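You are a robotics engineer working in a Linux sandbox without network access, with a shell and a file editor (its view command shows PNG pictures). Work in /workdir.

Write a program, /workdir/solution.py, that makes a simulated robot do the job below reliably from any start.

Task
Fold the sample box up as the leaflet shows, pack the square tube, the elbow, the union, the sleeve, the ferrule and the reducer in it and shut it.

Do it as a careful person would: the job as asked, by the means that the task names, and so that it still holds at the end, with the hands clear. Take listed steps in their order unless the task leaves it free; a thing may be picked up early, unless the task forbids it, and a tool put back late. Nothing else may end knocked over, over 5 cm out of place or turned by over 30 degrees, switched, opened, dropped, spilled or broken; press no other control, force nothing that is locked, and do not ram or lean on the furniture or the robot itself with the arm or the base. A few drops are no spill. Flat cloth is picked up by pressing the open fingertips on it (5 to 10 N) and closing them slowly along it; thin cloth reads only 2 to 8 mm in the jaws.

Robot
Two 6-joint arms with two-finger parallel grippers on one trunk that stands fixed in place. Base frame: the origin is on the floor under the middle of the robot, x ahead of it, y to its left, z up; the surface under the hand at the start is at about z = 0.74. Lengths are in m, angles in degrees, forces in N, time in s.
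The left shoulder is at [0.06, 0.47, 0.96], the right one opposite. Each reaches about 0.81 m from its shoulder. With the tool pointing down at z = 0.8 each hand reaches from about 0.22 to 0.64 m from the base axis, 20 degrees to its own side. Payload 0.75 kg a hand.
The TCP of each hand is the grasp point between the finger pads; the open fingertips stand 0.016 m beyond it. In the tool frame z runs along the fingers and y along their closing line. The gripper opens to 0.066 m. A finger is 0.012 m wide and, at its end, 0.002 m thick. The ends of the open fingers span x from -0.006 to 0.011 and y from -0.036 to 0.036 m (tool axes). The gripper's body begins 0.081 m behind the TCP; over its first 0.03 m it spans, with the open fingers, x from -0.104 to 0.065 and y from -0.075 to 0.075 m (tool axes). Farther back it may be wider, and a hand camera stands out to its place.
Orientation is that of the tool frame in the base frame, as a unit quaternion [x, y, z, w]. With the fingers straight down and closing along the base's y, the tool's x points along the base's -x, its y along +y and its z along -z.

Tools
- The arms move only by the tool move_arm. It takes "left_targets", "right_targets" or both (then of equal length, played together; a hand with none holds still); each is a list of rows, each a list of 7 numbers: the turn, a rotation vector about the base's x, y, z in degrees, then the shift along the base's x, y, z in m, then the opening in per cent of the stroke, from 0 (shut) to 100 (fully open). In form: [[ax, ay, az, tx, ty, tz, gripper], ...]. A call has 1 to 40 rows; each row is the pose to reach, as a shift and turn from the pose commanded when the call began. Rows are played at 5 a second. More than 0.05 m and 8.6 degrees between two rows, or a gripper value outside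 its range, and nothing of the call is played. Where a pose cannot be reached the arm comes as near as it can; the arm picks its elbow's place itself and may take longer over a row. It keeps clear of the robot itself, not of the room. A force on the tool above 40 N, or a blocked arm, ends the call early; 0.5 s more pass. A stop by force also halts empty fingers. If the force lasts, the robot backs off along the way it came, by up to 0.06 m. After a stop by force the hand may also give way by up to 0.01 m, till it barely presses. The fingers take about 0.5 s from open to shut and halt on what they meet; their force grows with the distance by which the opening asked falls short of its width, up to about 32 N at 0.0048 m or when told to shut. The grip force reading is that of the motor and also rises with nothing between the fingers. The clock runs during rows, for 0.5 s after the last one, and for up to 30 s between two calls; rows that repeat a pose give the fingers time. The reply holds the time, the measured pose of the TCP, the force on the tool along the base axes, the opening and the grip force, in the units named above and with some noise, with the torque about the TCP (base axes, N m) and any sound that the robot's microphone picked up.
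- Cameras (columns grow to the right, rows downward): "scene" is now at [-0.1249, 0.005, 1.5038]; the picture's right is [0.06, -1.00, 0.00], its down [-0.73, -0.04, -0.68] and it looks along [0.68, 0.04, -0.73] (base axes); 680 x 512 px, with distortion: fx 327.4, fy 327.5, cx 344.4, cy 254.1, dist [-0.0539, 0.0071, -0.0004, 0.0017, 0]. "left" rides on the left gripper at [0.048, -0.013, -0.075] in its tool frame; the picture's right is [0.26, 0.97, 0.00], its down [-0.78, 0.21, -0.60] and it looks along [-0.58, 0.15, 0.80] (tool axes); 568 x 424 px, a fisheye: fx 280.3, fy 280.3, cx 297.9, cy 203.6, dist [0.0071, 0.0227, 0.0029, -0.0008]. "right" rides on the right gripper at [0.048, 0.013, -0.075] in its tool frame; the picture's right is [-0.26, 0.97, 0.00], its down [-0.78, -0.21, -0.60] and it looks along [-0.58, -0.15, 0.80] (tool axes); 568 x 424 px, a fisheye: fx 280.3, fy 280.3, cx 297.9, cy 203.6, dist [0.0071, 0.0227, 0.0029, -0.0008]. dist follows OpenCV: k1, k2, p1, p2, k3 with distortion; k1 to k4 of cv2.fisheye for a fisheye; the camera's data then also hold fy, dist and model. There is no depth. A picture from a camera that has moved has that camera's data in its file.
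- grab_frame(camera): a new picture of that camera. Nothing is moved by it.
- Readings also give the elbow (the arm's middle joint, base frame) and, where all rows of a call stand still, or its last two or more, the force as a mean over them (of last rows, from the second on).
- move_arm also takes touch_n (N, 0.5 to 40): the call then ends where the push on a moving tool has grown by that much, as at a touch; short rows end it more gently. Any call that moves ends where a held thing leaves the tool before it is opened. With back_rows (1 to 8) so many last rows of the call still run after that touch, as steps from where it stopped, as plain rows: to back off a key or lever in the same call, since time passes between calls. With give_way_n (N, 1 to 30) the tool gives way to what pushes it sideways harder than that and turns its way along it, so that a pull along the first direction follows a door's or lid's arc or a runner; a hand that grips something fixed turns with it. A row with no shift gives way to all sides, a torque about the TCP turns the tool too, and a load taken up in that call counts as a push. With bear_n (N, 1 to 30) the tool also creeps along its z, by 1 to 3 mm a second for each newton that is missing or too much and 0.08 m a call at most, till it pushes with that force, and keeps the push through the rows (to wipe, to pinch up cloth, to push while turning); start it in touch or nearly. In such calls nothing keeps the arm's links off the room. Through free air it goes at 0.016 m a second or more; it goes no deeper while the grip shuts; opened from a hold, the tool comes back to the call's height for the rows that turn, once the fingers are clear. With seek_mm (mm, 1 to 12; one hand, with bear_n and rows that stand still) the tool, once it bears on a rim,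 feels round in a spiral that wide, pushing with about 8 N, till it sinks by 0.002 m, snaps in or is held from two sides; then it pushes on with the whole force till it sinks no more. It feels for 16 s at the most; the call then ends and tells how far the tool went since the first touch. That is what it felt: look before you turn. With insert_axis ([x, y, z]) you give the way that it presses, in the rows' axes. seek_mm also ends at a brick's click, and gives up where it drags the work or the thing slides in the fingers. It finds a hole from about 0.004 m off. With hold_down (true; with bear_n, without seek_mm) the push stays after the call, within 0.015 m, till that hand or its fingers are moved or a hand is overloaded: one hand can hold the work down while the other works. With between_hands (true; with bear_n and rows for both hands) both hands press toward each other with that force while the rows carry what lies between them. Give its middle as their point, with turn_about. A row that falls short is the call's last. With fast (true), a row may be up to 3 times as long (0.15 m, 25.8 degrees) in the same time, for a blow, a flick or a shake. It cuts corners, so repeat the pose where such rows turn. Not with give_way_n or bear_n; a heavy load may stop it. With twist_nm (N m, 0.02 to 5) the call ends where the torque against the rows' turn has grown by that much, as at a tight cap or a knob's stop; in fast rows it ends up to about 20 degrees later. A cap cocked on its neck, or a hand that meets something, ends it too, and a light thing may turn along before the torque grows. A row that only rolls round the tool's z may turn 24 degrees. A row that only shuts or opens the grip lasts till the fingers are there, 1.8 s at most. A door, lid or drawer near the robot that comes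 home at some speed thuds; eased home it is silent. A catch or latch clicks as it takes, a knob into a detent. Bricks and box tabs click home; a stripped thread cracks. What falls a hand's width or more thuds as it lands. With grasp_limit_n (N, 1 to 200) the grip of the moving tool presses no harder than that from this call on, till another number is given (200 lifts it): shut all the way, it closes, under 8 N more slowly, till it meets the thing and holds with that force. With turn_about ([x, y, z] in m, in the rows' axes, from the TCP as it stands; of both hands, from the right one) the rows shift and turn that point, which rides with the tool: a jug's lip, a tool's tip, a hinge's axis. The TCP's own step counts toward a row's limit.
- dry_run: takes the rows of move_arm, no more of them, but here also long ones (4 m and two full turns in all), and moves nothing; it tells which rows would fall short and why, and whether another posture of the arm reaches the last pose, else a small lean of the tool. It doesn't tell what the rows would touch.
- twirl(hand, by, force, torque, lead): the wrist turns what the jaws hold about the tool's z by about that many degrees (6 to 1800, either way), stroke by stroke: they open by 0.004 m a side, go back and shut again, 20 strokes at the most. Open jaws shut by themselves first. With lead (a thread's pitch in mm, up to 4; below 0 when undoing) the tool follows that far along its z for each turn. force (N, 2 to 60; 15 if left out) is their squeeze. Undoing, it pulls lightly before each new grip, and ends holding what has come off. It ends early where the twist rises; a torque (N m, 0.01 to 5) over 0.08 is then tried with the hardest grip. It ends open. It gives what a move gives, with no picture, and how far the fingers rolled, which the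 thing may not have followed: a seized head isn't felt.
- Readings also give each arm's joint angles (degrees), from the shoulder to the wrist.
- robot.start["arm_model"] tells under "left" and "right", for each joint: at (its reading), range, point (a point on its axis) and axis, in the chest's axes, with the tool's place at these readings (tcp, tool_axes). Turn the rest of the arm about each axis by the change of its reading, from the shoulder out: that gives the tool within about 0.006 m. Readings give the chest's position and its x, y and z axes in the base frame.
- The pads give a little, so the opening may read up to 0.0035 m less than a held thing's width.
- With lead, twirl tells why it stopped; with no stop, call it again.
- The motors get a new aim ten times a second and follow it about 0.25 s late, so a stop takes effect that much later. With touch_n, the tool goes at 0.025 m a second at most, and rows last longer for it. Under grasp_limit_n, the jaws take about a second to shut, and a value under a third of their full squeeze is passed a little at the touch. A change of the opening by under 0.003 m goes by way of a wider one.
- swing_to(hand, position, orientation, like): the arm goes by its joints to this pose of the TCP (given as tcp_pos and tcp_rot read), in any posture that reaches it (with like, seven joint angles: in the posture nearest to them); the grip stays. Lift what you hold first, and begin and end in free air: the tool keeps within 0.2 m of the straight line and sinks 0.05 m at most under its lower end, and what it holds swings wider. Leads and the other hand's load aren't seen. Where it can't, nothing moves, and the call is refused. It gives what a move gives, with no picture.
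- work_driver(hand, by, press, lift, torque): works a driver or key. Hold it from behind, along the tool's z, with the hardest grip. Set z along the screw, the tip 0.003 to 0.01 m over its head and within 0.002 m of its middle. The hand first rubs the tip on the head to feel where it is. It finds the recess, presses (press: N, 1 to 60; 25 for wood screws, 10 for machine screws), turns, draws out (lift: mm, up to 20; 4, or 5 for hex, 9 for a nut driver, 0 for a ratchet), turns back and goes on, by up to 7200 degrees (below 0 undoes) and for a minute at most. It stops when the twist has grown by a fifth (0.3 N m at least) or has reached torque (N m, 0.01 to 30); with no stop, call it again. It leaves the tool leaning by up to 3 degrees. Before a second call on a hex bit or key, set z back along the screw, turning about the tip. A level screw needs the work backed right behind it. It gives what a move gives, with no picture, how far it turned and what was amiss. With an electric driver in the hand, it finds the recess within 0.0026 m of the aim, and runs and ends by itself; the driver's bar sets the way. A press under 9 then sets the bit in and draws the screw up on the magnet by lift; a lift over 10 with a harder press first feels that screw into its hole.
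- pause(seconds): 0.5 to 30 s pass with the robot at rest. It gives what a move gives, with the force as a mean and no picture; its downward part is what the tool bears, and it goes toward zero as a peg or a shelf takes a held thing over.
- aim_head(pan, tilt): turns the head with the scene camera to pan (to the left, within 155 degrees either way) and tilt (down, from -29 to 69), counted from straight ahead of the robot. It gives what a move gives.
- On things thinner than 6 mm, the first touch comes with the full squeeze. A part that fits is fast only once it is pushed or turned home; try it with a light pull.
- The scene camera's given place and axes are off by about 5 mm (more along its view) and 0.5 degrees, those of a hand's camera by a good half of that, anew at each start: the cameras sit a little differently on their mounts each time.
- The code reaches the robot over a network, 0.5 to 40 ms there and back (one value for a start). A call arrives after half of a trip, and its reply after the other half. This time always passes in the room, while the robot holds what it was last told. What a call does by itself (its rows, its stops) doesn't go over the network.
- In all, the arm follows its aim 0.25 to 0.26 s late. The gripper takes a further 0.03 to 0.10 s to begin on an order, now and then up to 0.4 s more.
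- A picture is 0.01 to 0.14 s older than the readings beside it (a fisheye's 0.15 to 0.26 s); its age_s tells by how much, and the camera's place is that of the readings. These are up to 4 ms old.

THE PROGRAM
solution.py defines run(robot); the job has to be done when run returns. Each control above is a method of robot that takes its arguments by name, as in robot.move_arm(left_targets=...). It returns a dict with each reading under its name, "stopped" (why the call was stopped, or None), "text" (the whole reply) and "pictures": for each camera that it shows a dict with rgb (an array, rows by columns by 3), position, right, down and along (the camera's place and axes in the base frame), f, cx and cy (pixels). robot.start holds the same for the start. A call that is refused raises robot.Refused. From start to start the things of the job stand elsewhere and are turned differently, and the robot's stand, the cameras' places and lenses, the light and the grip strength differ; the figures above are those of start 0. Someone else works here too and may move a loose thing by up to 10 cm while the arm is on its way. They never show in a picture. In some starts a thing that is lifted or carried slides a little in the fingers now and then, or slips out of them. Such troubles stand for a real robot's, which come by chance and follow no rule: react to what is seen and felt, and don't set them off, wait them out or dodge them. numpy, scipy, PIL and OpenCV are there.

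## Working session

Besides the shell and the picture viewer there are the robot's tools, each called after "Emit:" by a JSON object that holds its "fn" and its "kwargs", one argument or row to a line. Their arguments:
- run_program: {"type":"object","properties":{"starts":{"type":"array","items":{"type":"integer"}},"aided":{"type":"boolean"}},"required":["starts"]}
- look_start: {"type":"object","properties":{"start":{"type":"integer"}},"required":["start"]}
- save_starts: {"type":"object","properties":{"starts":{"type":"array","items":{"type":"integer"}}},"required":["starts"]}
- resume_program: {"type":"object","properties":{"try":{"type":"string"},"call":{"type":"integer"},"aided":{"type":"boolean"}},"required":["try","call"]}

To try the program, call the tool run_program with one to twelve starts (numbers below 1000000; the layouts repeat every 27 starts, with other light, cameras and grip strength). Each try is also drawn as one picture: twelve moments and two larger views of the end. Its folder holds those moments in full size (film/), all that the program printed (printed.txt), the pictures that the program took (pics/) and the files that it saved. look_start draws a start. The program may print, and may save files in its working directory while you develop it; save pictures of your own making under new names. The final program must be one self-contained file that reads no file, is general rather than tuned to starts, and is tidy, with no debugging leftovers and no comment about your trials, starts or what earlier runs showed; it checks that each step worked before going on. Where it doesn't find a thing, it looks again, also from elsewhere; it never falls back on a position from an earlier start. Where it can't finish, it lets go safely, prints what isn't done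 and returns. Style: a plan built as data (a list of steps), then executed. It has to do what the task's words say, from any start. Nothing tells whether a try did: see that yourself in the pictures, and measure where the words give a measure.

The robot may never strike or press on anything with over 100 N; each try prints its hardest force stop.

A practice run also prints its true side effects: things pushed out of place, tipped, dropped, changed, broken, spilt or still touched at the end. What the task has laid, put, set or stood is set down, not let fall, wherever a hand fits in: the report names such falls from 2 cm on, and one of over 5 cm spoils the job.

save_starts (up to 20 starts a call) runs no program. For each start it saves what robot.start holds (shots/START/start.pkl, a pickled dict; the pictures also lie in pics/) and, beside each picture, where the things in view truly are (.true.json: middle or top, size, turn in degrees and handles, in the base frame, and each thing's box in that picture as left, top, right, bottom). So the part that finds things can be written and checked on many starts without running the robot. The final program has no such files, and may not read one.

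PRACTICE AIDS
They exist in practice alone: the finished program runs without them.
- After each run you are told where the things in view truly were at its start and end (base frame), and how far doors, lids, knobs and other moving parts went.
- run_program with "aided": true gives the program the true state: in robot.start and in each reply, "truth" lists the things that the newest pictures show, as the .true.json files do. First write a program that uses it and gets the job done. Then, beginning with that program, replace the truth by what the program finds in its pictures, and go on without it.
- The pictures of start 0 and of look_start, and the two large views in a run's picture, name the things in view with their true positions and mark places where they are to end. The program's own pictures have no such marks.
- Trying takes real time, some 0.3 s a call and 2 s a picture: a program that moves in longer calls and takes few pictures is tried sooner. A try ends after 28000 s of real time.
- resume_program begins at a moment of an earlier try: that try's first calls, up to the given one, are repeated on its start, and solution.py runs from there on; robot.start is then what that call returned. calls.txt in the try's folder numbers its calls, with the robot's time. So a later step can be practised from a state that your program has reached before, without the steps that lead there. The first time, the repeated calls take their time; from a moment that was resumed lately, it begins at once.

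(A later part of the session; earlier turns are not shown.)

```bash
cd /workdir; cat src/g_job.py
```

```text
# ---------------------------------------------------------------- hand poses

def springs_to(angle):
    """Where a crease comes to rest that was folded this far."""
    return 0.6 * max(angle - 15, 0)


def jaws(arm, place, closing, tilt=0.0, lean=0.0):
    """Tool axes with the jaws closing along a level direction, the hand tilted out that way and leant toward its arm."""
    ahead = np.cross(Z, closing)
    ahead = ahead * np.sign(ahead @ (place - arm.shoulder))
    return rot(np.cross(Z, closing) * np.radians(tilt)) @ leaning(bearing(ahead), lean)


def least_lean(arm, place):
    """How far the hand has to lean to reach a place on the table with some room to spare."""
    return np.degrees(np.arcsin(np.clip((np.linalg.norm((place - arm.shoulder)[:2]) - 0.55) / 0.2, 0, 1)))


def fingertip_at(point, axes, side, gap, facing=Z):
    """The tool pose that puts one fingertip, the one toward side (None for both), on a point of a surface."""
    finger = 0 if side is None else np.sign(axes[:, 1] @ side)
    corner = TIP + X * 0.005 * np.clip(-8 * axes[:, 0] @ facing, -1, 1) + Y * finger * gap / 2
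    return frame(point - axes @ corner, axes)


def raised(pose, height):
    return frame(Z * height) @ pose


class Arc:
    """Way points for the finger that turns a panel of some width about its crease, from lying flat toward out.

    The hand tilts out by the three tilts as the panel passes 10, 45 and 80 degrees. It pushes at radius from the crease.
    """

    def __init__(self, arm, hinge, out, width, lean=0.0, tilts=(6, 14, 14), radius=None):
        self.arm, self.hinge, self.out, self.width, self.lean, self.tilts = arm, hinge, out, width, lean, tilts
        self.radius, self.tip = radius or width - 0.013, None

    def way(self, degrees, radius=None, turning=0.0, down=0.0, press=0.0):
        """The forces are square to the panel, downward and along the panel."""
        along = self.out * np.cos(np.radians(degrees)) + Z * np.sin(np.radians(degrees))
        behind = self.out * np.sin(np.radians(degrees)) - Z * np.cos(np.radians(degrees))
        axes = jaws(self.arm, self.hinge, self.out, np.interp(degrees, (10, 45, 80), self.tilts), np.interp(degrees, (30, 100), (0, self.lean)))
        gap = np.interp(degrees, (95, 135), (STROKE, 0.025))
        point = self.hinge + along * (radius or self.radius) + behind * CARD / 2
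        return Way(fingertip_at(point, axes, self.out, gap), gap, -behind * turning - Z * down - along * press)

    def rock(self, degrees, off, press=0.0, down=0.0, nip=0.0):
        """Puts one fingertip on the panel's edge and the other on the card inside the crease, both off outward by off.

        Below 0 degrees the first one is on the table and the second is still in the air.
        """
        angle = np.radians(degrees)
        outer = self.width * (self.out * np.cos(angle) + Z * max(np.sin(angle), 0)) - Z * CARD / 2
        across = outer - self.out * (self.width - STROKE) - Z * (CARD / 2 + self.width * max(-np.sin(angle), 0))
        axes = jaws(self.arm, self.hinge, self.out, -np.degrees(np.arctan2(across[2], across @ self.out)))
        gap = min(np.linalg.norm(across), STROKE)
        self.tip = self.hinge + outer + self.out * off
        return Way(fingertip_at(self.tip, axes, self.out, gap, axes[:, 2]), gap - nip, -self.out * press - Z * down)

    def miss(self):
        """How far the outer fingertip is from where the last rocking way point puts it."""
        pose = self.arm.pose
        return apply(pose, TIP + Y * np.sign(pose[:3, 1] @ self.out) * self.arm.gap / 2) - self.tip


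# ---------------------------------------------------------------- the job

class Job:
    """The folding and packing. Places on the box are given as u (away from the robot), v (toward the lid) and height."""

    def __init__(self, robot):
        self.rig = Rig(robot)
        self.box = self.table = self.flip = self.front = self.rear = None

    def at(self, u, v, z=0.0):
        return apply(self.box.pose, (self.flip * u, v, z))

    def toward(self, u, v, z=0.0):
        return self.box.pose[:3, :3] @ (self.flip * u, v, z)

    def named(self, panel, u):
        return panel if panel in PANELS else panel + "-+"[self.flip * u > 0]

    def park(self):
        """Takes both hands out of the head camera's view of the table."""
        self.rig.play({arm: self.route(arm, frame((0.3, 0.46 * arm.sign, 1.05), leaning(0, 0)), STROKE, 0.24)
                       for arm in self.rig.arms.values()}, rest=2)

    def calibrate(self):
        """Finds the flat blank and uses it as the pattern by which arms and cameras are calibrated."""
        rig = self.rig
        for arm in rig.arms.values():
            rig.swing(arm, rig.posture(arm, frame((0.3, 0.46 * arm.sign, 1.05), leaning(0, 0))))
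        rig.note(rig.robot.aim_head(pan=0, tilt=55))
        rig.scene_error = np.eye(4)
        pose = find_box(rig.look("scene"), Box(frame((0.4, 0, TABLE + CARD / 2))), range(0, 360, 3))
        if pose is None:
            raise Trouble("the flat box was not found")
        pictures = {side: [] for side in rig.arms}
        for x, y, z, yaw, lean, roll in VIEWS:
            rig.play({arm: rig.glide(arm, rig.posture(arm, frame((x, y * arm.sign + pose[1, 3] / 2, z),
                                                                 leaning(yaw * arm.sign, lean, roll * arm.sign))))
                      for arm in rig.arms.values()}, rest=2)
            for side in rig.arms:
                pictures[side].append(rig.look(side))
        self.park()
        scene = rig.look("scene")
        again = find_box(scene, Box(pose), range(-9, 10, 3))
        if again is None or apart(pose, again)[0] > 0.008 or apart(pose, again)[1] > 4:
            raise Trouble("the flat box was moved")
        pose, counts = fit_arms(rig.arms, pictures, pose)
        seen, _, share = fit_view(scene, Box(pose), (6, 4, 3, 2, 2))
        if min(counts.values()) < 4 or share < 0.6:
            raise Trouble("the arms could not be calibrated")
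        rig.scene_error, self.box = pose @ inverse(seen), Box(pose)
        scene.pose = rig.scene_error @ scene.pose
        self.table = find_table(scene)
        self.flip = 1 if pose[1, 1] > 0 else -1
        self.front, self.rear = (rig.arms[side] for side in ("right", "left")[::self.flip])

    def lifted(self, arm, pose, gap, height):
        """A tool pose raised till the hand is this high over the table and clear of the box, and leant if it is too far then."""
        hand, tops = apply(pose, hand_skin(gap)), self.box.surface() if self.box else np.zeros((1, 3))
        over = tops[:, 2] + 0.018 - hand[:, 2:] - 2 * np.maximum(cdist(hand[:, :2], tops[:, :2]) - 0.015, 0)
        pose = raised(pose, max(over.max(), TABLE + height - hand[:, 2].min(), 0))
        for _ in range(20):
            if np.linalg.norm(pose[:3, 3] - 0.2 * pose[:3, 2] - arm.shoulder) > 0.585:
                pose = turn(np.cross(pose[:3, 3] - arm.shoulder, Z), 2, pose[:3, 3]) @ pose
        return pose

    def route(self, arm, pose, gap, height, via=()):
        """Rows that go up, across and down to a pose, with the fingertips at least this high over the table on the way."""
        rig = self.rig

        def lifted(pose, gap):
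            return self.lifted(arm, pose, gap, height)

        if arm.lost:
            rig.move(arm, [Way(raised(lifted(arm.goal, arm.opening), 0.02))], 0.1)
            rig.swing(arm, arm.q)
        first, last, routes = lifted(arm.goal, arm.opening), lifted(pose, gap), []
        for aside in (0, 0.05, 0.1):
            shift = frame(Y * arm.sign * aside)
            rows = rig.trace(arm, [Way(first)] + [Way(shift @ first)] * bool(aside), 0.12)
            for stop in [*via, shift @ last]:
                across = rig.glide(arm, rig.posture(arm, lifted(stop, gap), rows[-1][0]), gap, rows[-1][0])
                rows += [(arm.solve(lifted(arm.true_pose(q), gap), q)[0], *rest) for q, *rest in across]
            routes.append(rows + rig.trace(arm, [Way(last)] * bool(aside) + [Way(pose, gap)], 0.12, rows[-1]))
            if rig.room(arm, routes[-1]) > min(0.02, rig.room(arm, [routes[-1][0], routes[-1][-1]]) - 0.003):
                return routes[-1]
        return max(routes, key=lambda rows: rig.room(arm, rows))

    def travel(self, arm, pose, gap, height=0.09, via=()):
        """Takes a hand to a pose. The other one makes room first, unless it holds the work."""
        rig, other = self.rig, self.rig.other(arm)
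        for _ in range(3):
            if not other.push.any() and rig.room(arm, [(rig.posture(arm, at), gap, 0) for at in (pose, self.lifted(arm, pose, gap, height))]) < 0.04:
                rig.play({other: self.route(other, frame(Y * other.sign * 0.08) @ other.goal, other.opening, height)}, rest=0)
        rig.play({arm: self.route(arm, pose, gap, height, via)})

    def stand_by(self, *arms, height=0.09):
        """Takes hands back to where their cameras overlook the box."""
        tracks = {}
        for arm in arms:
            other = self.rig.other(arm)
            v = -0.16 if arm is self.front else 0.2
            if other.push.any() and arm is self.rear:
                v = max(v, apply(inverse(self.box.pose), other.goal[:3, 3])[1] + 0.17)
            place = self.at(-0.05, v, 0.15)
            pose = frame(place, leaning(bearing(self.at(0, 0) - place) - 15 * arm.sign, 5))
            tracks[arm] = self.route(arm, self.lifted(arm, pose, STROKE, height), STROKE, height)
        self.rig.play(tracks, rest=2)

    def track(self, folds=(), spans=(24, 16, 10, 6, 3, 2)):
        """Measures the box with all cameras, and looks for it all over the table if it isn't where it was."""
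        pictures, folds = [self.rig.look(camera) for camera in ("scene", "left", "right")], dict(folds)
        box, share = fit_creases(pictures, self.box, folds, spans)
        pose = find_box(pictures[0], box, range(-60, 61, 3)) if share < 0.7 else None
        if pose is not None:
            box, share = max((box, share), fit_creases(pictures, Box(pose, self.box.angles), folds, spans), key=lambda fit: fit[1])
        self.seen(pictures, box, share, folds)
        if share < 0.5:
            raise Trouble("the box does not look as it should")
        self.box = box

    def release(self):
        """Ends all pressing and pinching."""
        self.rig.squeeze = FULL_SQUEEZE
        for arm in self.rig.arms.values():
            if not arm.lost and (arm.push.any() or arm.opening < 0.02):
                self.rig.move(arm, [Way(arm.goal), Way(arm.goal, max(arm.opening, 0.025))], rest=2)

    def press(self, arm, u, v, gap=STROKE, lean=35, force=14):
        """Holds the card down with both fingertips."""
        place = self.at(u, v, CARD / 2)
        pose = fingertip_at(place, jaws(arm, place, self.toward(1, 0), 0, lean), None, gap)
        self.travel(arm, raised(pose, 0.012), gap)
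        self.rig.move(arm, [Way(pose), Way(pose, push=-Z * force)], 0.03)

    def shove(self, target, height):
        """Presses on the card with both shut hands and carries it toward a pose."""
        def touch(arm, spot, pose):
            place = apply(pose, spot)
            return fingertip_at(place, leaning(bearing(place - arm.shoulder), max(least_lean(arm, place), 10)), None, 0)

        def awkward(arm, spot):
            places = [apply(pose, spot) for pose in (self.box.pose, target)]
            return (sum(max(least_lean(arm, place) - 20, 0) / 100 + 8 * max(0.32 - place[0], 0) for place in places)
                    + abs(spot[0]) - abs(spot[1]))

        rig, flat = self.rig, self.box.angles["top"] < 20
        spots = {arm: min((np.array([u, v, CARD / 2]) for u in np.linspace(-1, 1, 5) * (0.065 if flat else 0.03) for v in along),
                          key=lambda spot: awkward(arm, spot))
                 for arm, along in ((self.front, (-0.11, -0.15) if flat else (-0.02,)), (self.rear, (0.11, 0.17) if flat else (0.21,)))}
        distance, angle = apart(self.box.pose, target)
        count = int(max(distance / 0.01, angle / 2.5)) + 1
        rig.play({arm: self.route(arm, raised(touch(arm, spot, self.box.pose), 0.008), 0, height) for arm, spot in spots.items()})
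        rig.play({arm: rig.trace(arm, [Way(touch(arm, spot, self.box.pose), push=-Z * 5)], 0.025) for arm, spot in spots.items()})
        tracks = {}
        for arm, spot in spots.items():
            drag = 2.5 * unit(apply(target, spot) - apply(self.box.pose, spot)) - Z * 5
            ways = [Way(touch(arm, spot, blend(self.box.pose, target, step / count)), push=drag) for step in range(count + 1)]
            end = ways[-1].pose
            tracks[arm] = rig.trace(arm, ways + [ways[-1], Way(end, push=-Z * 5), Way(end), Way(raised(end, 0.03))], 0.1)
        rig.play(tracks)
        self.box.pose = blend(self.box.pose, target, 0.85)

    def square(self, x, y, inset=0.0):
        """The pose of a box that lies square, at x or as far in from the table's edge as inset, and y toward its front."""
        return frame((max(x, self.table[0, 0] + inset), y * self.front.sign, TABLE + CARD / 2)) @ turn(Z, 90 - 90 * self.flip)

    def slide(self, x, y, inset=0.0, v=0.0):
        """Slides the box into place. It has to be truest at v."""
        target = self.square(x, y, inset)
        for attempt in range(10):
            distance, angle = apart(self.box.pose, target)
            if abs(self.at(0, v)[0] - target[0, 3]) < 0.007 and distance < 0.014 and angle < 3.5:
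                return self.stand_by(self.front, self.rear) if attempt else None
            self.shove(blend(self.box.pose, target, min(1.15, 0.09 / distance, 18 / angle)), 0.01 if attempt else 0.09)
            self.track(spans=(40, 28, 18, 10, 6, 3, 2))
        raise Trouble("the box could not be slid into place")

    def feel(self, arc, ways, direction):
        """Moves in touch with the work, and corrects the arc's place in one direction by how far the finger is held off."""
        self.rig.move(arc.arm, ways, 0.03, rest=2)
        arc.hinge = arc.hinge + direction * (direction @ arc.miss())

    def lift_edge(self, arc, last=25):
        """Bends a flat panel up till its edge stays off the table.

        One finger pushes against the edge. Then the hand rocks over onto the other finger, pinches and takes the edge along.
        """
        rig, arm, first = self.rig, arc.arm, arc.hinge
        self.travel(arm, raised(arc.rock(-6, 0.01).pose, 0.008), STROKE)
        for _ in range(5):
            def note(tag):
                rig.look(arm.side); t = rig.robot.truth; d = arc.hinge - first
                self.say(f"{tag}:{(d + arc.miss() * (rig.squeeze < 99)) @ arc.out * 1000:.0f},{d[2] * 1000:.1f}" + (f" g{arm.gap * 1000:.0f}/{arm.grip:.0f} F{np.linalg.norm(arm.force):.0f}" if rig.squeeze < 99 else "") + "".join(f"={v['now']:.0f}" for n, v in t.items() if n in self.watched and v["call"] == rig.robot.n and v["now"] > 0.5))
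            for _ in range(2):
                self.feel(arc, [arc.rock(-6, 0.01, down=4)], Z)
            for press in (5.5, 4.5):
                self.feel(arc, [arc.rock(-6, 0, press, 3)], arc.out)
            self.feel(arc, [arc.rock(a, 0, 3.5, 12) for a in (-6, 0, 6)], Z)
            note("r")
            rig.squeeze = 16
            for a in np.linspace(6, last, round(last / 9)):
                self.feel(arc, [arc.rock(a, 0, 4, 15, 0.011)] * (1 + (a == 6)), Z)
                note(f"{a:.0f}")
                held = arc.miss() @ arc.out > -0.007
                if not held:
                    break
            self.say("+" if held else "FAIL")
            rig.squeeze = FULL_SQUEEZE
            rig.move(arm, [Way(arm.goal), Way(raised(arm.goal, 0.004), STROKE), Way(raised(arc.rock(8, 0.01).pose, 0.006)),
                           Way(raised(arc.rock(-6, 0.01).pose, 0.005))], 0.06, rest=0)
            if held:
                return
            if np.linalg.norm(arc.hinge - first) > 0.02:
                break
        raise Trouble("an edge could not be lifted off the table")

    def push_over(self, arc, now, angle, force=0.0):
        """Folds a raised panel from the angle that it has now so far over that it springs back to the one that it needs."""
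        first = np.clip(now - 25, 1, 50)
        if apart(arc.arm.goal, arc.way(first).pose)[0] > 0.07:
            self.travel(arc.arm, arc.way(first, arc.width + 0.01).pose, STROKE)
        under = arc.width - 0.012 * np.tan(np.radians(arc.tilts[0]))
        ways = [arc.way(first, arc.width + 0.01)]
        ways += [arc.way(first + more, under - less, press=3 * (now < 25)) for more, less in ((0, 0), (14, 0.001), (29, 0.005))]
        ways += [arc.way(a, turning=2) for a in np.linspace(first + 46, angle, 10)]
        self.rig.move(arc.arm, ways + [arc.way(angle, down=force)], 0.035, rest=2)
        self.rig.move(arc.arm, [arc.way(a) for a in np.linspace(angle, springs_to(angle) - 20, 6)], 0.06)

    def fold_over(self, arc, now, angle, force):
        if now < 8:
            self.lift_edge(arc)
        self.push_over(arc, now, angle, force)
        self.stand_by(arc.arm)
        self.stand_by(self.rig.other(arc.arm))

    def fold_side(self, u):
        self.press(self.rear, -0.02 * u, 0.027, 0.045, 45)
        arc = Arc(self.front, self.at(0.101 * u, -0.055), self.toward(u, 0), 0.0543, 25)
        self.fold_over(arc, self.box.angles[self.named("side", u)], 166, 13)

    def hold_side(self, arm, u, v):
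        """Pinches a side wall from above and holds it just short of upright."""
        place = self.at(0.1035 * u, v, 0.034)
        pose = fingertip_at(place, jaws(arm, place, self.toward(u, 0), 4, 38), None, 0)
        self.travel(arm, pose, 0.034)
        self.rig.move(arm, [Way(pose, 0.008), Way(pose, 0), Way(pose, 0, -Z * 2)], rest=3)

    def fold_ear(self, u, v):
        """Sweeps an ear round with one finger and creases it against its side wall between both."""
        arm, other = (self.front, self.rear) if v < 0 else (self.rear, self.front)
        name = self.named("front ear" if v < 0 else "back ear", u)
        self.hold_side(other, u, 0.055 if v < 0 else -0.036)
        tilt = np.clip(least_lean(arm, self.at(0.135 * u, 0.1 * v)) - 10, 0, 10)
        axes, height, wall = jaws(arm, self.at(0, 0), self.toward(1, 0), -tilt, 27), 0.027, 0.103

        def way(degrees):
            cos, sin = np.cos(np.radians(degrees)), np.sin(np.radians(degrees))
            clear = np.interp(degrees, (0, 90, 130), (0.014, 0.004, 0.002))
            across = wall - 0.034 * sin + clear * cos
            gap = max(wall + 0.01 - across, 0.006)
            return Way(fingertip_at(self.at(u * across, v * (0.0722 + 0.034 * cos + clear * sin), height), axes, self.toward(-u, 0), gap), gap)

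        first = min(self.box.angles[name], 60) - 22
        self.travel(arm, way(first).pose, way(first).gap)
        squeeze = fingertip_at(self.at(u * (wall + CARD / 2), v * 0.044, height), axes, self.toward(u, 0), 0.008)
        self.rig.move(arm, [way(a) for a in np.linspace(first, 150, 11)[1:]] + [Way(squeeze, 0.008)], 0.05, rest=3)
        self.rig.move(arm, [way(a) for a in (150, 125, 100, 75)], 0.06)
        self.release()
        self.stand_by(arm, other)

    def crease_inner(self):
        """Creases the inner wall. It has to give at the outer of its two creases: so the front wall is held flat at first."""
        out, now = self.toward(0, -1), self.box.angles["top"] + self.box.angles["inner"]
        if now < 8:
            self.press(self.rear, 0, 0.045, 0.02, 42)
            self.lift_edge(Arc(self.front, self.at(0, -0.131), out, 0.054), 36)
        if now < 45:
            wedge = Arc(self.front, self.at(0.07, -0.131), out, 0.054, 0, (40, 45, 45), 0.026)
            self.travel(self.front, wedge.way(4, 0.07).pose, STROKE, 0.02)
            self.press(self.rear, -0.003, -0.103, 0, 45)
            self.push_over(wedge, now, 112)
            self.probe("wedge")
        self.press(self.rear, 0, 0.045, 0.02, 42)
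        self.fold_over(Arc(self.front, self.at(0, -0.131), out, 0.054), max(now, 45), 170, 3)

    def roll_front(self):
        """Stands the front wall up with one finger, while the other rolls the inner wall over the ears."""
        self.press(self.rear, 0, 0.045, 0.02, 42, 15)
        self.track()
        arm, out, u, now = self.front, self.toward(0, -1), 0.05, self.box.angles["front"]
        arc = Arc(arm, self.at(u, -0.0746), out, 0.055)

        def grip(degrees):
            corner = self.at(u, -0.0746 - 0.0542 * np.cos(np.radians(degrees)), 0.0542 * np.sin(np.radians(degrees)))
            axes = jaws(arm, corner, out, -degrees / 6)
            return fingertip_at(corner - 0.03 * axes[:, 2], axes, None, 0)

        def span(outer, inner, inward, down=0.0):
            """Puts the fingertips on two places, each given as distance inside the wall's crease and height."""
            across = np.subtract(inner, outer)
            axes, gap = jaws(arm, arc.hinge, out, np.degrees(np.arctan2(across[1], across[0]))), np.linalg.norm(across)
            return Way(fingertip_at(self.at(u, outer[0] - 0.0746, outer[1]), axes, out, gap), gap, -out * inward - Z * down)

        if now < 13:
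            self.travel(arm, grip(0), 0.04)
            self.rig.move(arm, [Way(grip(0), 0.008), Way(grip(0), 0)], rest=3)
            self.rig.move(arm, [Way(grip(a), 0, Z * 2) for a in (15, 30, 45)] + [Way(grip(25), 0)], 0.04)
            self.rig.move(arm, [Way(arm.goal, STROKE), arc.way(5, 0.08)], 0.05)
        else:
            self.travel(arm, arc.way(max(now - 25, 5), 0.08).pose, STROKE)
        ways = [arc.way(a, r, 2) for a, r in ((8, 0.056), (25, 0.052), (45, 0.048), (60, 0.042)) if a > now - 25]
        ways += [span(outer, np.add(outer, STROKE * 0.707), 2) for outer in ((-0.016, 0.04), (-0.006, 0.042), (-0.002, 0.042))]
        self.rig.move(arm, ways, 0.035)
        self.rig.move(arm, [span((-0.002, 0.042), (0.028, 0.072), 2)], rest=3)
        ways = []
        for share in np.linspace(0, 1, 8):
            down, radius = np.radians(-10 + 95 * share), 0.03 + 0.005 * share
            ways.append(span((-0.002 + 0.001 * share, max(0.041 - 0.028 * share, 0.02)),
                             (0.002 + 0.003 * share + radius * np.cos(down), 0.055 - radius * np.sin(down)), 2 - 2 * share, 2 * np.cos(down)))
        self.rig.steer(arm, ways)
        self.seat_tabs(u)
        self.stand_by(arm, self.rear)

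    def seat_tabs(self, u):
        """Squeezes the double wall and rocks the jaws, till the inner wall's tabs click into their slots.

        Rocking outward lifts tabs that drag on the floor, rocking inward draws them down.
        """
        rig, arm, out = self.rig, self.front, self.toward(0, -1)

        def pinch(tilt, width, gap):
            place = self.at(u, -0.0754 + width / 2, 0.014)
            return Way(fingertip_at(place, jaws(arm, place, out, tilt), None, 0), gap)

        width, rig.clicks = arm.gap, 0
        for _ in range(7):
            first, last = (-6, 10) if width > 0.009 else (4, -9)
            rig.move(arm, [pinch(first, width, width + 0.005)])
            rig.move(arm, [pinch(first, width, 0)], rest=2)
            rig.move(arm, [pinch(last, 0.006, 0)], 0.04)
            width = arm.gap
            self.say(f"w{width * 1000:.1f}")
            rig.move(arm, [pinch(last, width, width + 0.005)])
            if rig.clicks >= 2:
                break
        rig.move(arm, [pinch(3, width, 0.04)])
        self.say(f"clicks {self.rig.clicks}")

    def fold_wing(self, u):
        self.press(self.front, -0.018 * u, 0.156, 0.045, 45)
        arc = Arc(self.rear, self.at(0.0975 * u, 0.238), self.toward(u, 0), 0.0465, 25)
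        self.fold_over(arc, self.box.angles[self.named("wing", u)], 174, 5)

    def fold_flap(self):
        self.press(self.front, 0, 0.165, 0.02, 45)
        self.fold_over(Arc(self.rear, self.at(0, 0.2705), self.toward(0, 1), 0.0465, 0, (6, 14, 32)), self.box.angles["flap"], 112, 0)

    def on_lid(self, panel, distance, back, lid, flap=0.0):
        """A point on the outside of the lid or its flap, and the way that it faces, with their creases at these angles."""
        pose = self.box.changed({"back": back, "lid": lid, "flap": flap}).frames()[panel]
        return apply(pose, PANELS[panel][1] + Y * distance - Z * CARD / 2), -pose[:3, 2]

    def rear_finger(self, point, tilt, gap, push=(0, 0, 0)):
        """The way point that puts the rear hand's leading finger on a point, with the other one behind and below it."""
        return Way(fingertip_at(point, jaws(self.rear, point, self.toward(0, 1), tilt), self.toward(0, -1), gap), gap, push)

    def under_lid(self, degrees):
        """The way point from which the rear hand holds the lid's end up at this angle, on the back of its finger."""
        tilt = np.interp(degrees, (30, 75), (35, 45))
        slope = np.radians(max(degrees, 113 - tilt))
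        end = self.on_lid("lid", 0.142, min(degrees, 90), max(degrees - 90, 0))[0]
        return self.rear_finger(end - 0.022 * self.toward(0, np.cos(slope), np.sin(slope)), tilt, 0)

    def swing_lid(self, last):
        """Gets the rear hand under the lid's end and pushes it up to an angle."""
        first = np.clip(self.box.angles["back"] + self.box.angles["lid"] - 10, 11, last)
        self.travel(self.rear, frame(self.toward(0, 0.045)) @ self.under_lid(first).pose, 0)
        self.rig.move(self.rear, [self.under_lid(a) for a in np.linspace(first, last, 14)], 0.09)

    def lift_lid(self):
        """Carries the flat lid off the table by its flap."""
        def pinch(back, tilt, gap, pull=0.0):
            point = self.on_lid("flap", 0.024, back, back / 6, 90 - tilt - back * 7 / 6)[0]
            return Way(fingertip_at(point, jaws(self.rear, point, self.toward(0, 1), tilt), None, 0), gap, pull * unit(point - self.at(0, 0.0746)))

        self.travel(self.rear, pinch(0, 22, 0).pose, STROKE)
        self.rig.move(self.rear, [pinch(0, 22, 0.008), pinch(0, 22, 0)], rest=3)
        self.rig.move(self.rear, [pinch(a, 22 - a / 2, 0, 2) for a in np.linspace(0, 60, 8)], 0.06)
        self.rig.move(self.rear, [pinch(a, 22 - a, 0) for a in np.linspace(50, 20, 4)] + [pinch(20, 2, STROKE)], 0.08)
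        self.box.angles["back"] = 19

    def raise_back(self):
        """Stands the back wall up, while the front hand holds the tray by its front wall."""
        place = self.at(0.03, -0.0724, 0.024)
        hold = fingertip_at(place, jaws(self.front, place, self.toward(0, -1), 4), None, 0)
        self.travel(self.front, hold, 0.04)
        self.rig.move(self.front, [Way(hold, 0.012), Way(hold, 0), Way(hold, 0, -Z * 2)], rest=3)
        if self.box.angles["back"] < 12:
            self.lift_lid()
        self.swing_lid(112)
        self.rig.move(self.rear, [self.under_lid(a) for a in np.linspace(112, 28, 8)] + [Way(frame(self.toward(0, 0.045)) @ self.under_lid(28).pose)], 0.12)
        self.box.angles |= {"back": 32, "lid": 6}
        self.release()
        self.stand_by(self.front, self.rear)

    def shut_lid(self):
        """The rear hand brings the lid down and backs the box; the front one first stops it and then bends the flap in."""
        rig, front, rear, flap = self.rig, self.front, self.rear, self.box.angles["flap"]

        def span(lid, distance=0.055, back=0.0, down=0.0):
            point = self.on_lid("lid", distance, 90, lid)[0]
            across = (self.at(0, 0.076) - point) @ self.toward(0, 1)
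            return self.rear_finger(point, np.degrees(np.arccos(np.clip(across / 0.062, 0.707, 1))), 0.062, self.toward(0, -back, -down))

        def both_tips(point, facing, off=0.0, force=0.0):
            return Way(fingertip_at(point + facing * off, jaws(front, point, self.toward(1, 0), 0, 45), None, 0.05, facing), 0.05, -facing * force)

        def bend(lid, degrees, distance, off=0.0, force=0.0):
            return both_tips(*self.on_lid("flap", distance, 90, lid, degrees), off, force)

        wall = self.at(0, -0.0754, 0.035), self.toward(0, -1)
        self.travel(front, both_tips(*wall, 0.035).pose, 0.05)
        rig.move(front, [both_tips(*wall, 0.001)], 0.05)
        self.swing_lid(100)
        rig.move(rear, [span(a, s) for a, s in ((18, 0.11), (26, 0.085), (34, 0.06), (42, 0.055), (50, 0.055), (56, 0.055))], 0.06)
        rig.move(front, [both_tips(*wall, 0.06), Way(frame(self.toward(0, -0.03)) @ bend(56, flap, 0.036, 0.025).pose), bend(56, flap, 0.036, 0.012)], 0.1)
        rig.play({front: rig.trace(front, [bend(56, a, 0.036, force=2) for a in np.linspace(flap, 120, 7)], 0.05),
                  rear: rig.trace(rear, [span(56), span(56, back=1), span(56, back=2)], 0.05)})
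        rig.play({front: rig.trace(front, [bend(a, 120, r, force=2) for a, r in zip(np.linspace(58, 78, 8), np.linspace(0.036, 0.014, 8))], 0.08),
                  rear: rig.trace(rear, [span(a, back=2, down=2) for a in np.linspace(58, 78, 8)], 0.08)})
        rig.move(front, [Way(frame(self.toward(0, -0.03, 0.005)) @ front.goal), Way(frame(self.toward(0, -0.03, 0.04)) @ front.goal),
                         both_tips(*self.on_lid("lid", 0.125, 90, 78), 0.015)], 0.08)
        rig.play({front: rig.trace(front, [both_tips(*self.on_lid("lid", 0.125, 90, a), force=f) for a, f in ((78, 0), (84, 2), (90, 3), (90, 5))], 0.04),
                  rear: rig.trace(rear, [span(a) for a in (78, 78, 78, 84, 90)], 0.04)}, rest=3)
        rig.play({arm: rig.trace(arm, [Way(arm.goal), Way(frame(self.toward(0, 0.008 * (arm is rear), 0.03)) @ arm.goal)], 0.03) for arm in (front, rear)})
        self.stand_by(front, rear)
```

```bash
cd /workdir; cat src/d_rig.py src/y_plan.py src/z_run.py; cat tools/dev.py; cat exp/f15.py exp/full.py
```

```text
# ---------------------------------------------------------------- the robot

class Way:
    """A way point of one hand: tool pose, finger gap (None keeps it) and the force that it is to press with."""

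    def __init__(self, pose, gap=None, push=(0, 0, 0)):
        self.pose, self.gap, self.push = pose, gap, np.array(push, float)


class Rig:
    """Moves the calibrated arms and takes pictures."""

    def __init__(self, robot):
        self.robot = robot
        self.arms = {side: Arm(robot.start, side) for side in ("left", "right")}
        self.scene_error = np.eye(4)
        self.clicks, self.squeeze = 0, FULL_SQUEEZE

    def note(self, reply):
        for arm in self.arms.values():
            arm.read(reply)
        self.clicks += str(reply.get("heard")).count("click")
        return reply

    def look(self, camera):
        picture = Picture(self.robot.grab_frame(camera=camera)["pictures"][camera])
        dark = picture.light < np.percentile(picture.light, 90) - 0.95
        dark &= picture.warmth < np.median(picture.warmth[dark]) + 0.3
        if camera == "scene":
            picture.pose = self.scene_error @ picture.pose
        else:
            arm = self.arms[camera]
            picture.pose, picture.q = arm.pose @ arm.mount, arm.q
        picture.hidden = cv2.dilate(cv2.morphologyEx(dark.astype(np.float32), cv2.MORPH_OPEN, np.ones((4, 4))), np.ones((5, 5)))
        return picture

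    def command(self, arm, order, q):
        """Commands a pose outright. Rows only tell changes, and a stop leaves it unknown what they start from."""
        self.note(self.robot.swing_to(hand=arm.side, position=order[:3, 3].tolist(),
                                      orientation=Rotation.from_matrix(order[:3, :3]).as_quat().tolist(),
                                      like=np.degrees(np.insert(q, 2, 0)).tolist()))
        arm.order, arm.lost = order, False

    def swing(self, arm, q):
        arm.way = np.sign(q - arm.q)
        self.command(arm, arm.chain(q)[0], q)
        arm.goal, arm.aim, arm.push = arm.pose, arm.q, np.zeros(3)

    def trace(self, arm, ways, speed, after=None):
        """Rows (joint readings, gap, push) along straight lines through the way points, from here or after a row."""
        rows, q = [], after[0] if after else arm.q
        last = Way(arm.true_pose(q), *after[1:]) if after else Way(arm.goal, arm.opening, arm.push)
        for way in ways:
            way = Way(way.pose, last.gap if way.gap is None else way.gap, way.push)
            distance, angle = apart(last.pose, way.pose)
            count = int(max(distance / (0.2 * speed), angle / min(6.0, 80 * speed), abs(way.gap - last.gap) / 0.025) + 0.999) or 1
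            for share in np.arange(1, count + 1) / count:
                q, error = arm.solve(blend(last.pose, way.pose, share), q)
                if error > 0.002:
                    raise Trouble(f"the {arm.side} hand cannot reach {way.pose[:3, 3].round(3)}")
                rows.append((q, last.gap + share * (way.gap - last.gap), last.push + share * (way.push - last.push)))
            last = way
        return rows

    def other(self, arm):
        return self.arms["left" if arm.side == "right" else "right"]

    def room(self, arm, rows):
        """How near the hand comes to the other one along these rows."""
        other = self.other(arm)
        return min(hand_distance(apply(arm.true_pose(q), hand_points(gap)), other.goal, other.opening) for q, gap, _ in rows)

    def play(self, tracks, rest=1):
        """Plays rows for one or both arms together; the shorter track waits at its end."""
        if len(tracks) == 1 and any(not arm.lost and self.room(arm, rows[1:] or rows) <= 0 for arm, rows in tracks.items()):
            raise Trouble("the hands would meet")
        length = max(len(rows) for rows in tracks.values()) + rest
        orders = [{arm: (arm.order, arm.opening) for arm in self.arms.values()} for _ in range(length)]
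        for arm, rows in tracks.items():
            rows = rows + rows[-1:] * (length - len(rows))
            for order, pose, row in zip(orders, arm.orders([row[0] for row in rows], [row[2] for row in rows]), rows):
                order[arm] = (pose, row[1])
        while orders:
            orders = orders[self.send(orders):]
        for arm, rows in tracks.items():
            arm.goal, arm.push = arm.true_pose(rows[-1][0]), rows[-1][2]

    def send(self, orders):
        """Makes one call of as many orders as fit into it, and tells how many of them are done."""
        steps, last = [], {arm: arm.order for arm in self.arms.values()}
        for index, order in enumerate(orders):
            spans = [apart(last[arm], pose) for arm, (pose, _) in order.items()]
            count = int(max(max(distance / 0.048, angle / 8.3) for distance, angle in spans)) + 1
            steps += [(index + part // count, {arm: (blend(last[arm], pose, part / count), gap) for arm, (pose, gap) in order.items()})
                      for part in range(1, count + 1)]
            last = {arm: pose for arm, (pose, _) in order.items()}
        steps = steps[:40]
        reply = self.note(self.robot.move_arm(grasp_limit_n=self.squeeze, **{arm.side + "_targets": [
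            [*np.degrees(rotvec(step[arm][0][:3, :3] @ arm.order[:3, :3].T)).tolist(),
             *(step[arm][0][:3, 3] - arm.order[:3, 3]).tolist(), float(np.clip(step[arm][1] / STROKE, 0, 1) * 100)]
            for _, step in steps] for arm in last}))
        stop, row = str(reply["stopped"]), re.search(r"row (\d+)", str(reply["stopped"]))
        done, step = steps[min(int(row[1]), len(steps)) - 1 if row else -1]
        for arm in last:
            arm.order, arm.opening = step[arm]
        if "left the tool" in stop:
            for arm in sorted(last, key=lambda arm: -np.linalg.norm(arm.push)):
                self.command(arm, arm.order, arm.q)
        elif reply["stopped"] or "out of reach" in reply["text"]:
            for arm in last:
                arm.order, arm.goal, arm.aim, arm.push, arm.lost = arm.reading.copy(), arm.pose, arm.q, np.zeros(3), True
            raise Halted(stop if reply["stopped"] else "a pose was out of reach")
        return done

    def move(self, arm, ways, speed=0.06, rest=1):
        self.play({arm: self.trace(arm, ways, speed)}, rest)

    def steer(self, arm, ways, speed=0.04, most=7.0):
        """Takes way points one call at a time, each time pushing harder against what held the hand off the last one."""
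        extra = np.zeros(3)
        for way in ways:
            self.move(arm, [Way(way.pose, way.gap, way.push + extra)], speed)
            reach = arm.jacobian(arm.q)[1][:3]
            extra += 0.7 * np.linalg.solve(reach / STIFFNESS @ reach.T, (arm.goal - arm.pose)[:3, 3])
            extra *= min(1, most / np.linalg.norm(extra))

    def glide(self, arm, q, gap=None, first=None):
        """Rows that take the joints straight to a posture."""
        gap, first = arm.opening if gap is None else gap, arm.q if first is None else first
        count = int(max(np.abs(q - first).max() / 0.16, apart(arm.true_pose(first), arm.true_pose(q))[0] / 0.03)) + 1
        return [(first + (q - first) * share, gap, np.zeros(3)) for share in np.arange(1, count + 1) / count]

    def posture(self, arm, pose, near=None):
        found, near = arm.postures(pose), arm.q if near is None else near
        if not found:
            raise Trouble(f"the {arm.side} hand cannot reach {pose[:3, 3].round(3)}")
        return min(found, key=lambda q: np.abs(q - near)[3:].sum() + 0.5 * abs(q[3]))


# ---------------------------------------------------------------- the plan

class Step:
    """One step of the plan: the action with its arguments, where the box has to lie for it, and how it leaves the creases.

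    The first of folds is checked against the pictures to within slack degrees. Panels that come in pairs are on the
    side that the action's first argument gives.
    """

    def __init__(self, title, action, *arguments, place=None, folds=(), slack=15):
        self.title, self.action, self.arguments, self.place, self.folds, self.slack = title, action, arguments, place, dict(folds), slack

    def made(self, job):
        """Measures the creases and tells whether they are as this step should leave them."""
        folds = {job.named(name, *self.arguments[:1] or [0]): angle for name, angle in self.folds.items()}
        job.track(folds)
        name = next(iter(folds))
        return abs(job.box.angles[name] - folds[name]) < self.slack

    def attempt(self, job, again):
        if again and job.box:
            job.let_go()
            job.stand_by(job.front, job.rear)
            if self.folds and self.made(job):
                return
            if not self.folds:
                job.track()
                job.survey()
        if self.place:
            job.slide(*self.place)
        self.action(job, *self.arguments)
        if self.folds and not self.made(job):
            raise Trouble("the fold is not as it should be")


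FAR, NEAR, FRONT, BACK = 1, -1, -1, 1
SIDE = {"side": 85, "front ear": -25, "back ear": -25}
PLAN = [
    Step("measure the flat box", Job.calibrate),
    Step("find the parts", Packer.survey),
    Step("make room for folding", Packer.clear),
    Step("stand the far side wall up", Job.fold_side, FAR, place=(0.367, 0.1), folds=SIDE),
    Step("stand the near side wall up", Job.fold_side, NEAR, place=(0.413, 0, 0.176, -0.055), folds=SIDE),
    Step("fold the far front ear in", Job.fold_ear, FAR, FRONT, place=(0.405, 0.02), folds={"front ear": 90}, slack=20),
    Step("fold the near front ear in", Job.fold_ear, NEAR, FRONT, folds={"front ear": 90}, slack=20),
    Step("fold the far back ear in", Job.fold_ear, FAR, BACK, folds={"back ear": 90}, slack=20),
    Step("fold the near back ear in", Job.fold_ear, NEAR, BACK, folds={"back ear": 90}, slack=20),
    Step("crease the inner wall", Job.crease_inner, folds={"top": 75}, slack=20),
    Step("roll the front wall over the ears", Job.roll_front, folds={"front": 90, "top": 90, "inner": 90}, slack=8),
    Step("stand the far wing up", Job.fold_wing, FAR, place=(0.38, 0.075), folds={"wing": 94}),
    Step("stand the near wing up", Job.fold_wing, NEAR, place=(0.402, 0.1, 0.168, 0.234), folds={"wing": 94}),
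    Step("crease the lid's flap", Job.fold_flap, place=(0.41, 0.1, 0, 0.228), folds={"flap": 58}, slack=20),
    Step("stand the back wall up", Job.raise_back, place=(0.35, 0, 0.07), folds={"back": 32, "lid": 6}),
    Step("find the parts again", Packer.survey),
    *(Step(f"pack the {name}", Packer.pack, name) for name in KINDS),
    Step("shut the lid", Job.shut_lid, folds={"lid": 92, "back": 89, "flap": 88}, slack=7),
]
TRIES = 4


def carry_out(job, step):
    """Tells whether a step was done within some tries."""
    for attempt in range(TRIES):
        try:
            step.attempt(job, again=attempt > 0)
            return True
        except (Trouble, job.rig.robot.Refused) as trouble:
            print(f"{step.title}: {trouble}")
    return False


def run(robot):
    job = Packer(robot)
    for index, step in enumerate(PLAN):
        if not carry_out(job, step):
            print("Not done:", "; ".join(step.title for step in PLAN[index:]))
            break
    carry_out(job, Step("let go", Packer.let_go))
    carry_out(job, Step("take the hands away", Job.park))

# ---- development helpers
import pickle, os, sys, time
from PIL import Image, ImageDraw
np.set_printoptions(precision=1, suppress=True, linewidth=200)
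class Spy:
    def __init__(s, robot):
        s.r = robot; s.start = robot.start; s.Refused = robot.Refused; s.n = 0; s.truth = {}; s.log = []; s.pics = []; s.t = 0
    def __getattr__(s, name):
        if name.startswith('__'): raise AttributeError(name)
        def call(**k):
            s.n += 1
            r = getattr(s.r, name)(**k)
            s.t = r.get('time', s.t)
            for t in r.get('truth', []) or []: s.truth[t['name'].replace('sample box ', '')] = dict(t, call=s.n)
            known = ('stops so far','time','left_','right_','chest','head pan','left joints allow','right joints allow')
            extra = [l for l in r['text'].splitlines() if not l.startswith(known)] if name != 'grab_frame' else []
            new={k:v for k,v in r.items() if k not in s.start and 'joints allow' not in k and 'stop' not in k and k not in ('truth','left_mean force','right_mean force','pictures','heard','taken')}
            if new: print('   new',s.n,str(new)[:200])
            if extra or r['stopped']: print(f'  [{s.n} {name}]', ' '.join(extra).replace('; the commanded pose is now the measured one','').replace('(the readings are from after the stop)','')[:200])
            s.log.append((s.n, name, k, {a: b for a, b in r.items() if a not in ('pictures', 'text')}))
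            return r
        return call
    def tr(s):
        b = s.truth.get('sample box', {})
        return f"box {b.get('centre')} {b.get('yaw')} t{b.get('tilt')} " + ' '.join(f"{n}={t['now']:.0f}" for n, t in sorted(s.truth.items()) if 'now' in t and t['call'] >= s.n - 3 and abs(t['now']) > .5)
def save(name, obj, spy):
    rig = obj if isinstance(obj, Rig) else obj.rig
    r = rig.robot; rig.robot = None
    def plain(o, top=False):
        if isinstance(o, np.ndarray): return o
        if isinstance(o, Arm) and not top: return ('__arm__', o.side)
        if isinstance(o, Rig): return ('__obj__', 'Rig', {k: {s: plain(a, True) for s, a in v.items()} if k == 'arms' else plain(v) for k, v in o.__dict__.items()})
        if type(o).__module__ == Rig.__module__ and not callable(o): return ('__obj__', type(o).__name__, {k: plain(v) for k, v in o.__dict__.items()})
        if isinstance(o, dict): return {k: plain(v) for k, v in o.items()}
        if isinstance(o, list): return [plain(v) for v in o]
        return o
    pickle.dump((plain(obj), spy.n), open(f'{name}.pkl', 'wb')); rig.robot = r
def load(path, spy=None):
    def back(o):
        if isinstance(o, tuple) and len(o) == 3 and isinstance(o[0], str) and o[0] == '__obj__':
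            x = object.__new__(globals()[{'Job':'Packer'}.get(o[1],o[1])]); x.__dict__.update({k: back(v) for k, v in o[2].items()}); return x
        if isinstance(o, dict): return {k: back(v) for k, v in o.items()}
        if isinstance(o, list): return [back(v) for v in o]
        return o
    o, n = pickle.load(open(path, 'rb')); o = back(o)
    (o if isinstance(o, Rig) else o.rig).robot = spy
    for k, v in o.__dict__.items():
        if isinstance(v, tuple) and len(v) == 2 and isinstance(v[0], str) and v[0] == '__arm__': o.__dict__[k] = o.rig.arms[v[1]]
    if spy: spy.n = n
    (o if isinstance(o, Rig) else o.rig).__dict__.setdefault('clicks',0); (o if isinstance(o, Rig) else o.rig).__dict__.setdefault('squeeze',200)
    for a in (o if isinstance(o, Rig) else o.rig).arms.values(): a.__dict__.setdefault('lost',False); a.__dict__.setdefault('aim',a.q)
    if spy and os.path.basename(os.getcwd())!='workdir':
        rig=o if isinstance(o, Rig) else o.rig
        for a in rig.arms.values(): rig.command(a,a.order,a.q)
    return o
def overlay(pic, box, name, crop=None, scale=2):
    im = Image.fromarray(pic.rgb).resize((pic.rgb.shape[1] * scale, pic.rgb.shape[0] * scale), Image.BICUBIC); d = ImageDraw.Draw(im)
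    if box is not None:
        m = match_edges(pic, box, 2); fr = np.array(list(box.frames().values()))[m[0]]
        for u, v in (pic.project(np.einsum('nij,nj->ni', fr[:, :3, :3], m[1]) + fr[:, :3, 3]) + .5) * scale - .5: d.ellipse([u - .7, v - .7, u + .7, v + .7], fill=(0, 255, 255))
    if pic.fisheye: im = im.rotate(180)
    elif box is not None:
        u, v = pic.project(apply(box.pose, [0, .04, .03])) * scale; im = im.crop((u - 150 * scale, v - 112 * scale, u + 150 * scale, v + 112 * scale))
    im.save(name)
def watch(rig):
    from scipy.spatial import cKDTree
    play=Rig.play
    def checked(self,tracks,rest=1,**k):
        for a,rows in tracks.items():
            o=[b for b in self.arms.values() if b is not a][0]; w=[]
            q=np.degrees([r[0]+a.offsets for r in rows])
            P=[apply(a.true_pose(r[0]),hand_points(r[1])) for r in rows]
            if np.abs(q[:,4]).min()<10 or q[:,4].min()<0: w.append(f'q5 {q[:,4].min():.0f}..{q[:,4].max():.0f} q4 {q[:,3].min():.0f}..{q[:,3].max():.0f}')
            if o not in tracks:
                d=self.room(a,rows)
                if d<.012: w.append(f'hands {d:.3f}')
            P=np.vstack(P); d=np.hypot(np.maximum(P[:,0]-.17,0),np.maximum(P[:,2]-.83,0)).min()
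            if d<.017: w.append(f'plate {d:.3f}')
            if w and not QUIET: print('   !',self.robot.n+1,a.side,w,[f.name for f in __import__('traceback').extract_stack()[-4:-1]])
        return play(self,tracks,rest,**k)
    Rig.play=checked
def short(n): return n.replace('right ','R').replace('left ','L').replace(' wall','').replace('wall ','').replace('lid ','').replace('front ear','fe').replace('back ear','be')
def mine(n): return short({'+':'right ','-':'left '}.get(n[-1],'')+n.rstrip('+-'))
def report(job,tag):
    spy=job.rig.robot; b=spy.truth.get('sample box',{}); T=job.box.pose
    tr={short(n):t['now'] for n,t in spy.truth.items() if 'now' in t and t['call']>=spy.n-2}
    s=' '.join(f"{mine(n)} {a:.0f}/{tr[mine(n)]:.0f}" if mine(n) in tr else f"{mine(n)} {a:.0f}" for n,a in job.box.angles.items() if (abs(a)>3 or abs(tr.get(mine(n),0))>3) and (mine(n) not in MUTE or abs(a-tr.get(mine(n),a))>6))
    print(f"{spy.n} {tag}: box {T[0,3]*1000:.0f} {T[1,3]*1000:.0f} {bearing(T[:3,0]):.1f}"+(f" / {b['centre'][0]*1000:.0f} {b['centre'][1]*1000:.0f} {b['yaw']:.0f} t{b['tilt']}" if b else '')+' | '+s)
MUTE=set(); LEAST=[3]
def probe(job,tag,cams=('scene','left','right')):
    for c in cams: job.rig.look(c)
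    spy=job.rig.robot; b=spy.truth.get('sample box',{})
    print(f"{spy.n} ~{tag}",*[round(c*1000) for c in b.get('centre',[])[:2]],b.get('yaw'),f"t{b.get('tilt')}",' '.join(f"{short(n)} {t['now']:.{int(LEAST[0]<1)}f}" for n,t in spy.truth.items() if 'now' in t and t['call']>spy.n-len(cams) and abs(t["now"])>LEAST[0] and short(n) not in MUTE),*[f"{a.side[0]} d{((a.pose-a.goal)[:3,3]*1000).round().astype(int).tolist()} F{a.force.round().astype(int).tolist()} g{a.gap*1000:.0f}" for a in job.rig.arms.values() if a.side[0] not in MUTE])
Job.probe=probe
LOG=[]; QUIET=[1]
def say(job,s): LOG.append(s)
Job.say=say; Job.lifts=LOG
def seen(job,pics,box,share,folds):
    spy=job.rig.robot; tr={short(n):t['now'] for n,t in spy.truth.items() if 'now' in t and t['call']>spy.n-3}
    V=(dict(n=spy.n,pics=[pack_pic(p) for p in pics],guess=(job.box.pose,dict(job.box.angles)),fit=(box.pose,dict(box.angles)),truth={n:tr[mine(n)] for n in box.angles if mine(n) in tr},folds=folds,box=spy.truth.get('sample box'),hands=[(a.pose,a.gap) for a in job.rig.arms.values()]))
    pickle.dump(V,open(f'view{spy.n:03d}.pkl','wb'))
    b=spy.truth.get('sample box'); T=box.pose; s=f'[{spy.n} {share:.2f}'
    if b and b['call']>spy.n-3:
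        e=np.hypot(*(T[:2,3]-b['centre'][:2]))*1000; a=wrap(bearing(T[:3,0])-b['yaw'])
        if e>9 or abs(a)>2.5 or b['tilt']>1: s+=f' ERR {e:.0f}mm {a:.0f}deg t{b["tilt"]}'
    m=apart(T,job.box.pose)
    if m[0]>.015 or m[1]>5: s+=f' moved {m[0]*1000:.0f} {m[1]:.0f}'
    for n,a in box.angles.items():
        t=V['truth'].get(n)
        if n in folds or (t is not None and (abs(t-a)>7 and n not in ('top','inner') or abs(t-LAST.get(n,0))>8)): s+=f' {mine(n)} {a:.0f}'+(f'/{t:.0f}' if t is not None else '')
    LAST.update(V['truth']); LOG.append(s+']')
LAST={}
Job.seen=seen
def perr(job,n,pose):
    t=job.rig.robot.truth.get(n)
    if not t: return ''
    d=true_pose(n,t); per=KINDS[n].period; e=np.hypot(*(d-pose)[:2,3])*1000; a=(bearing((inverse(d)@pose)[:3,0])+per/2)%per-per/2 if per else 0
    return f'e{e:.0f}'+(f'/{a:.0f}' if abs(a)>6 else '')+(f' tilt{t["tilt"]:.0f}' if t['tilt']>8 else '')+(' old' if job.rig.robot.n-t['call']>3 else '')
def surveyed(job,sights):
    f=best_sights(sights); LOG.append(f'<{job.rig.robot.n} '+' '.join(f"{n[:3]} {max([s for s,p,m in sights if m==n and (n not in f or p is f[n])]+[0]):.2f} "+(perr(job,n,f[n]) if n in f else 'MISS') for n in KINDS)+'>')
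def sighted(job,n,pic,score,pose,before):
    spy=job.rig.robot; pickle.dump(dict(pic=pack_pic(pic),name=n,pose=pose,before=before,truth=dict(spy.truth),box=(job.box.pose,job.box.angles)),open(f'part{spy.n:03d}.pkl','wb'))
    LOG.append(f'({spy.n} {n[:3]} {score:.2f} d{apart(pose,before)[0]*1000:.0f} {perr(job,n,pose)})')
Job.surveyed=surveyed; Job.sighted=sighted
ATTEMPT=Step.attempt
Job.watched=()
def go(job,first=0,last=None,tries=4,onward=False):
    global TRIES; TRIES=tries
    spy=job.rig.robot; att=ATTEMPT
    def attempt(step,job,again):
        try: att(step,job,again)
        finally: print(PLAN.index(step) if step in PLAN else '',spy.n,' '.join(LOG)); LOG.clear()
    Step.attempt=attempt
    for i in range(first,len(PLAN) if last is None else last):
        n=[job.named(k,*PLAN[i].arguments[:1] or [0]) for k in PLAN[i].folds][:1]
        Job.watched=[k for k in spy.truth if n and short(k) in [mine(n[0])]+['inner']*(n[0]=='top')]
        if not carry_out(job,PLAN[i]):
            print('NOT DONE',PLAN[i].title)
            if not onward: return False
            job.let_go(); job.stand_by(job.front,job.rear)
        save(f's{i}_{spy.n}',job,spy)
    print('DONE t',spy.t); return True

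def joints(job,a):
    g=a.solve(a.goal,a.q)[0]; c=a.invert(a.order,a.q)[0]
    print('     q',np.degrees(a.q).round().astype(int).tolist(),'q-goal',np.degrees(a.q-g).round(1).tolist(),'q-cmd',np.degrees(a.q-c).round(1).tolist(),'way',a.way.astype(int).tolist())

def pack_pic(p): return dict(png=cv2.imencode('.png',np.ascontiguousarray(p.rgb))[1].tobytes(),pose=p.pose,focal=p.focal,centre=p.centre,dist=p.dist,fisheye=p.fisheye)

def true_pose(n,t):
    c=np.array(t['centre']); P=frame((c[0],c[1],TABLE))@turn(Z,t['yaw'])
    if n=='elbow': P=P@turn(Z,45)@frame((0,-.0105,0))
    return P
def part_report(job,n):
    t=job.rig.robot.truth[n]; d=inverse(job.parts[n])@true_pose(n,t)
    print('   ',n,'planned',(apply(inverse(job.box.pose),job.parts[n][:3,3])[:2]*1000).round(),round(bearing(job.parts[n][:3,0])),'true-planned',(true_pose(n,t)-job.parts[n])[:2,3]*1000,round(bearing(d[:3,0])) if KINDS[n].period else '','z',t['centre'][2],'tilt',t['tilt'],'age',job.rig.robot.n-t['call'])
def stepwise(job,every=1,names=('front wall','wall top','inner wall'),cam=None):
    mv=Rig.move; last=['']
    def move(rig,arm,ways,speed=.06,rest=1):
        for i in range(0,len(ways),every):
            mv(rig,arm,ways[i:i+every],speed,rest)
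            rig.look(cam or arm.side); t=rig.robot.truth; sg=np.sign(arm.pose[:3,1]@job.toward(0,-1))
            tips=[(apply(inverse(job.box.pose),apply(arm.pose,TIP+Y*s*sg*arm.gap/2))[1:]*1000).round().astype(int).tolist() for s in (1,-1)]
            print(rig.robot.n,*tips,'d',(job.box.pose[:3,:3].T@(arm.pose-arm.goal)[:3,3]*1000)[1:].round().astype(int).tolist(),*[f"{short(n)[0]}{t[n]['now']:.0f}" for n in names if n in t and t[n]['call']==rig.robot.n],'c'*rig.clicks,file=open('steps.txt','a'))
    Rig.move=move
    return lambda: setattr(Rig,'move',mv)

def run(robot):
    spy=Spy(robot); job=Packer(spy); watch(job.rig)
    go(job,last=14,tries=1,onward=True)

def run(robot):
    spy=Spy(robot); job=Packer(spy); watch(job.rig)
    go(job,tries=2)
```

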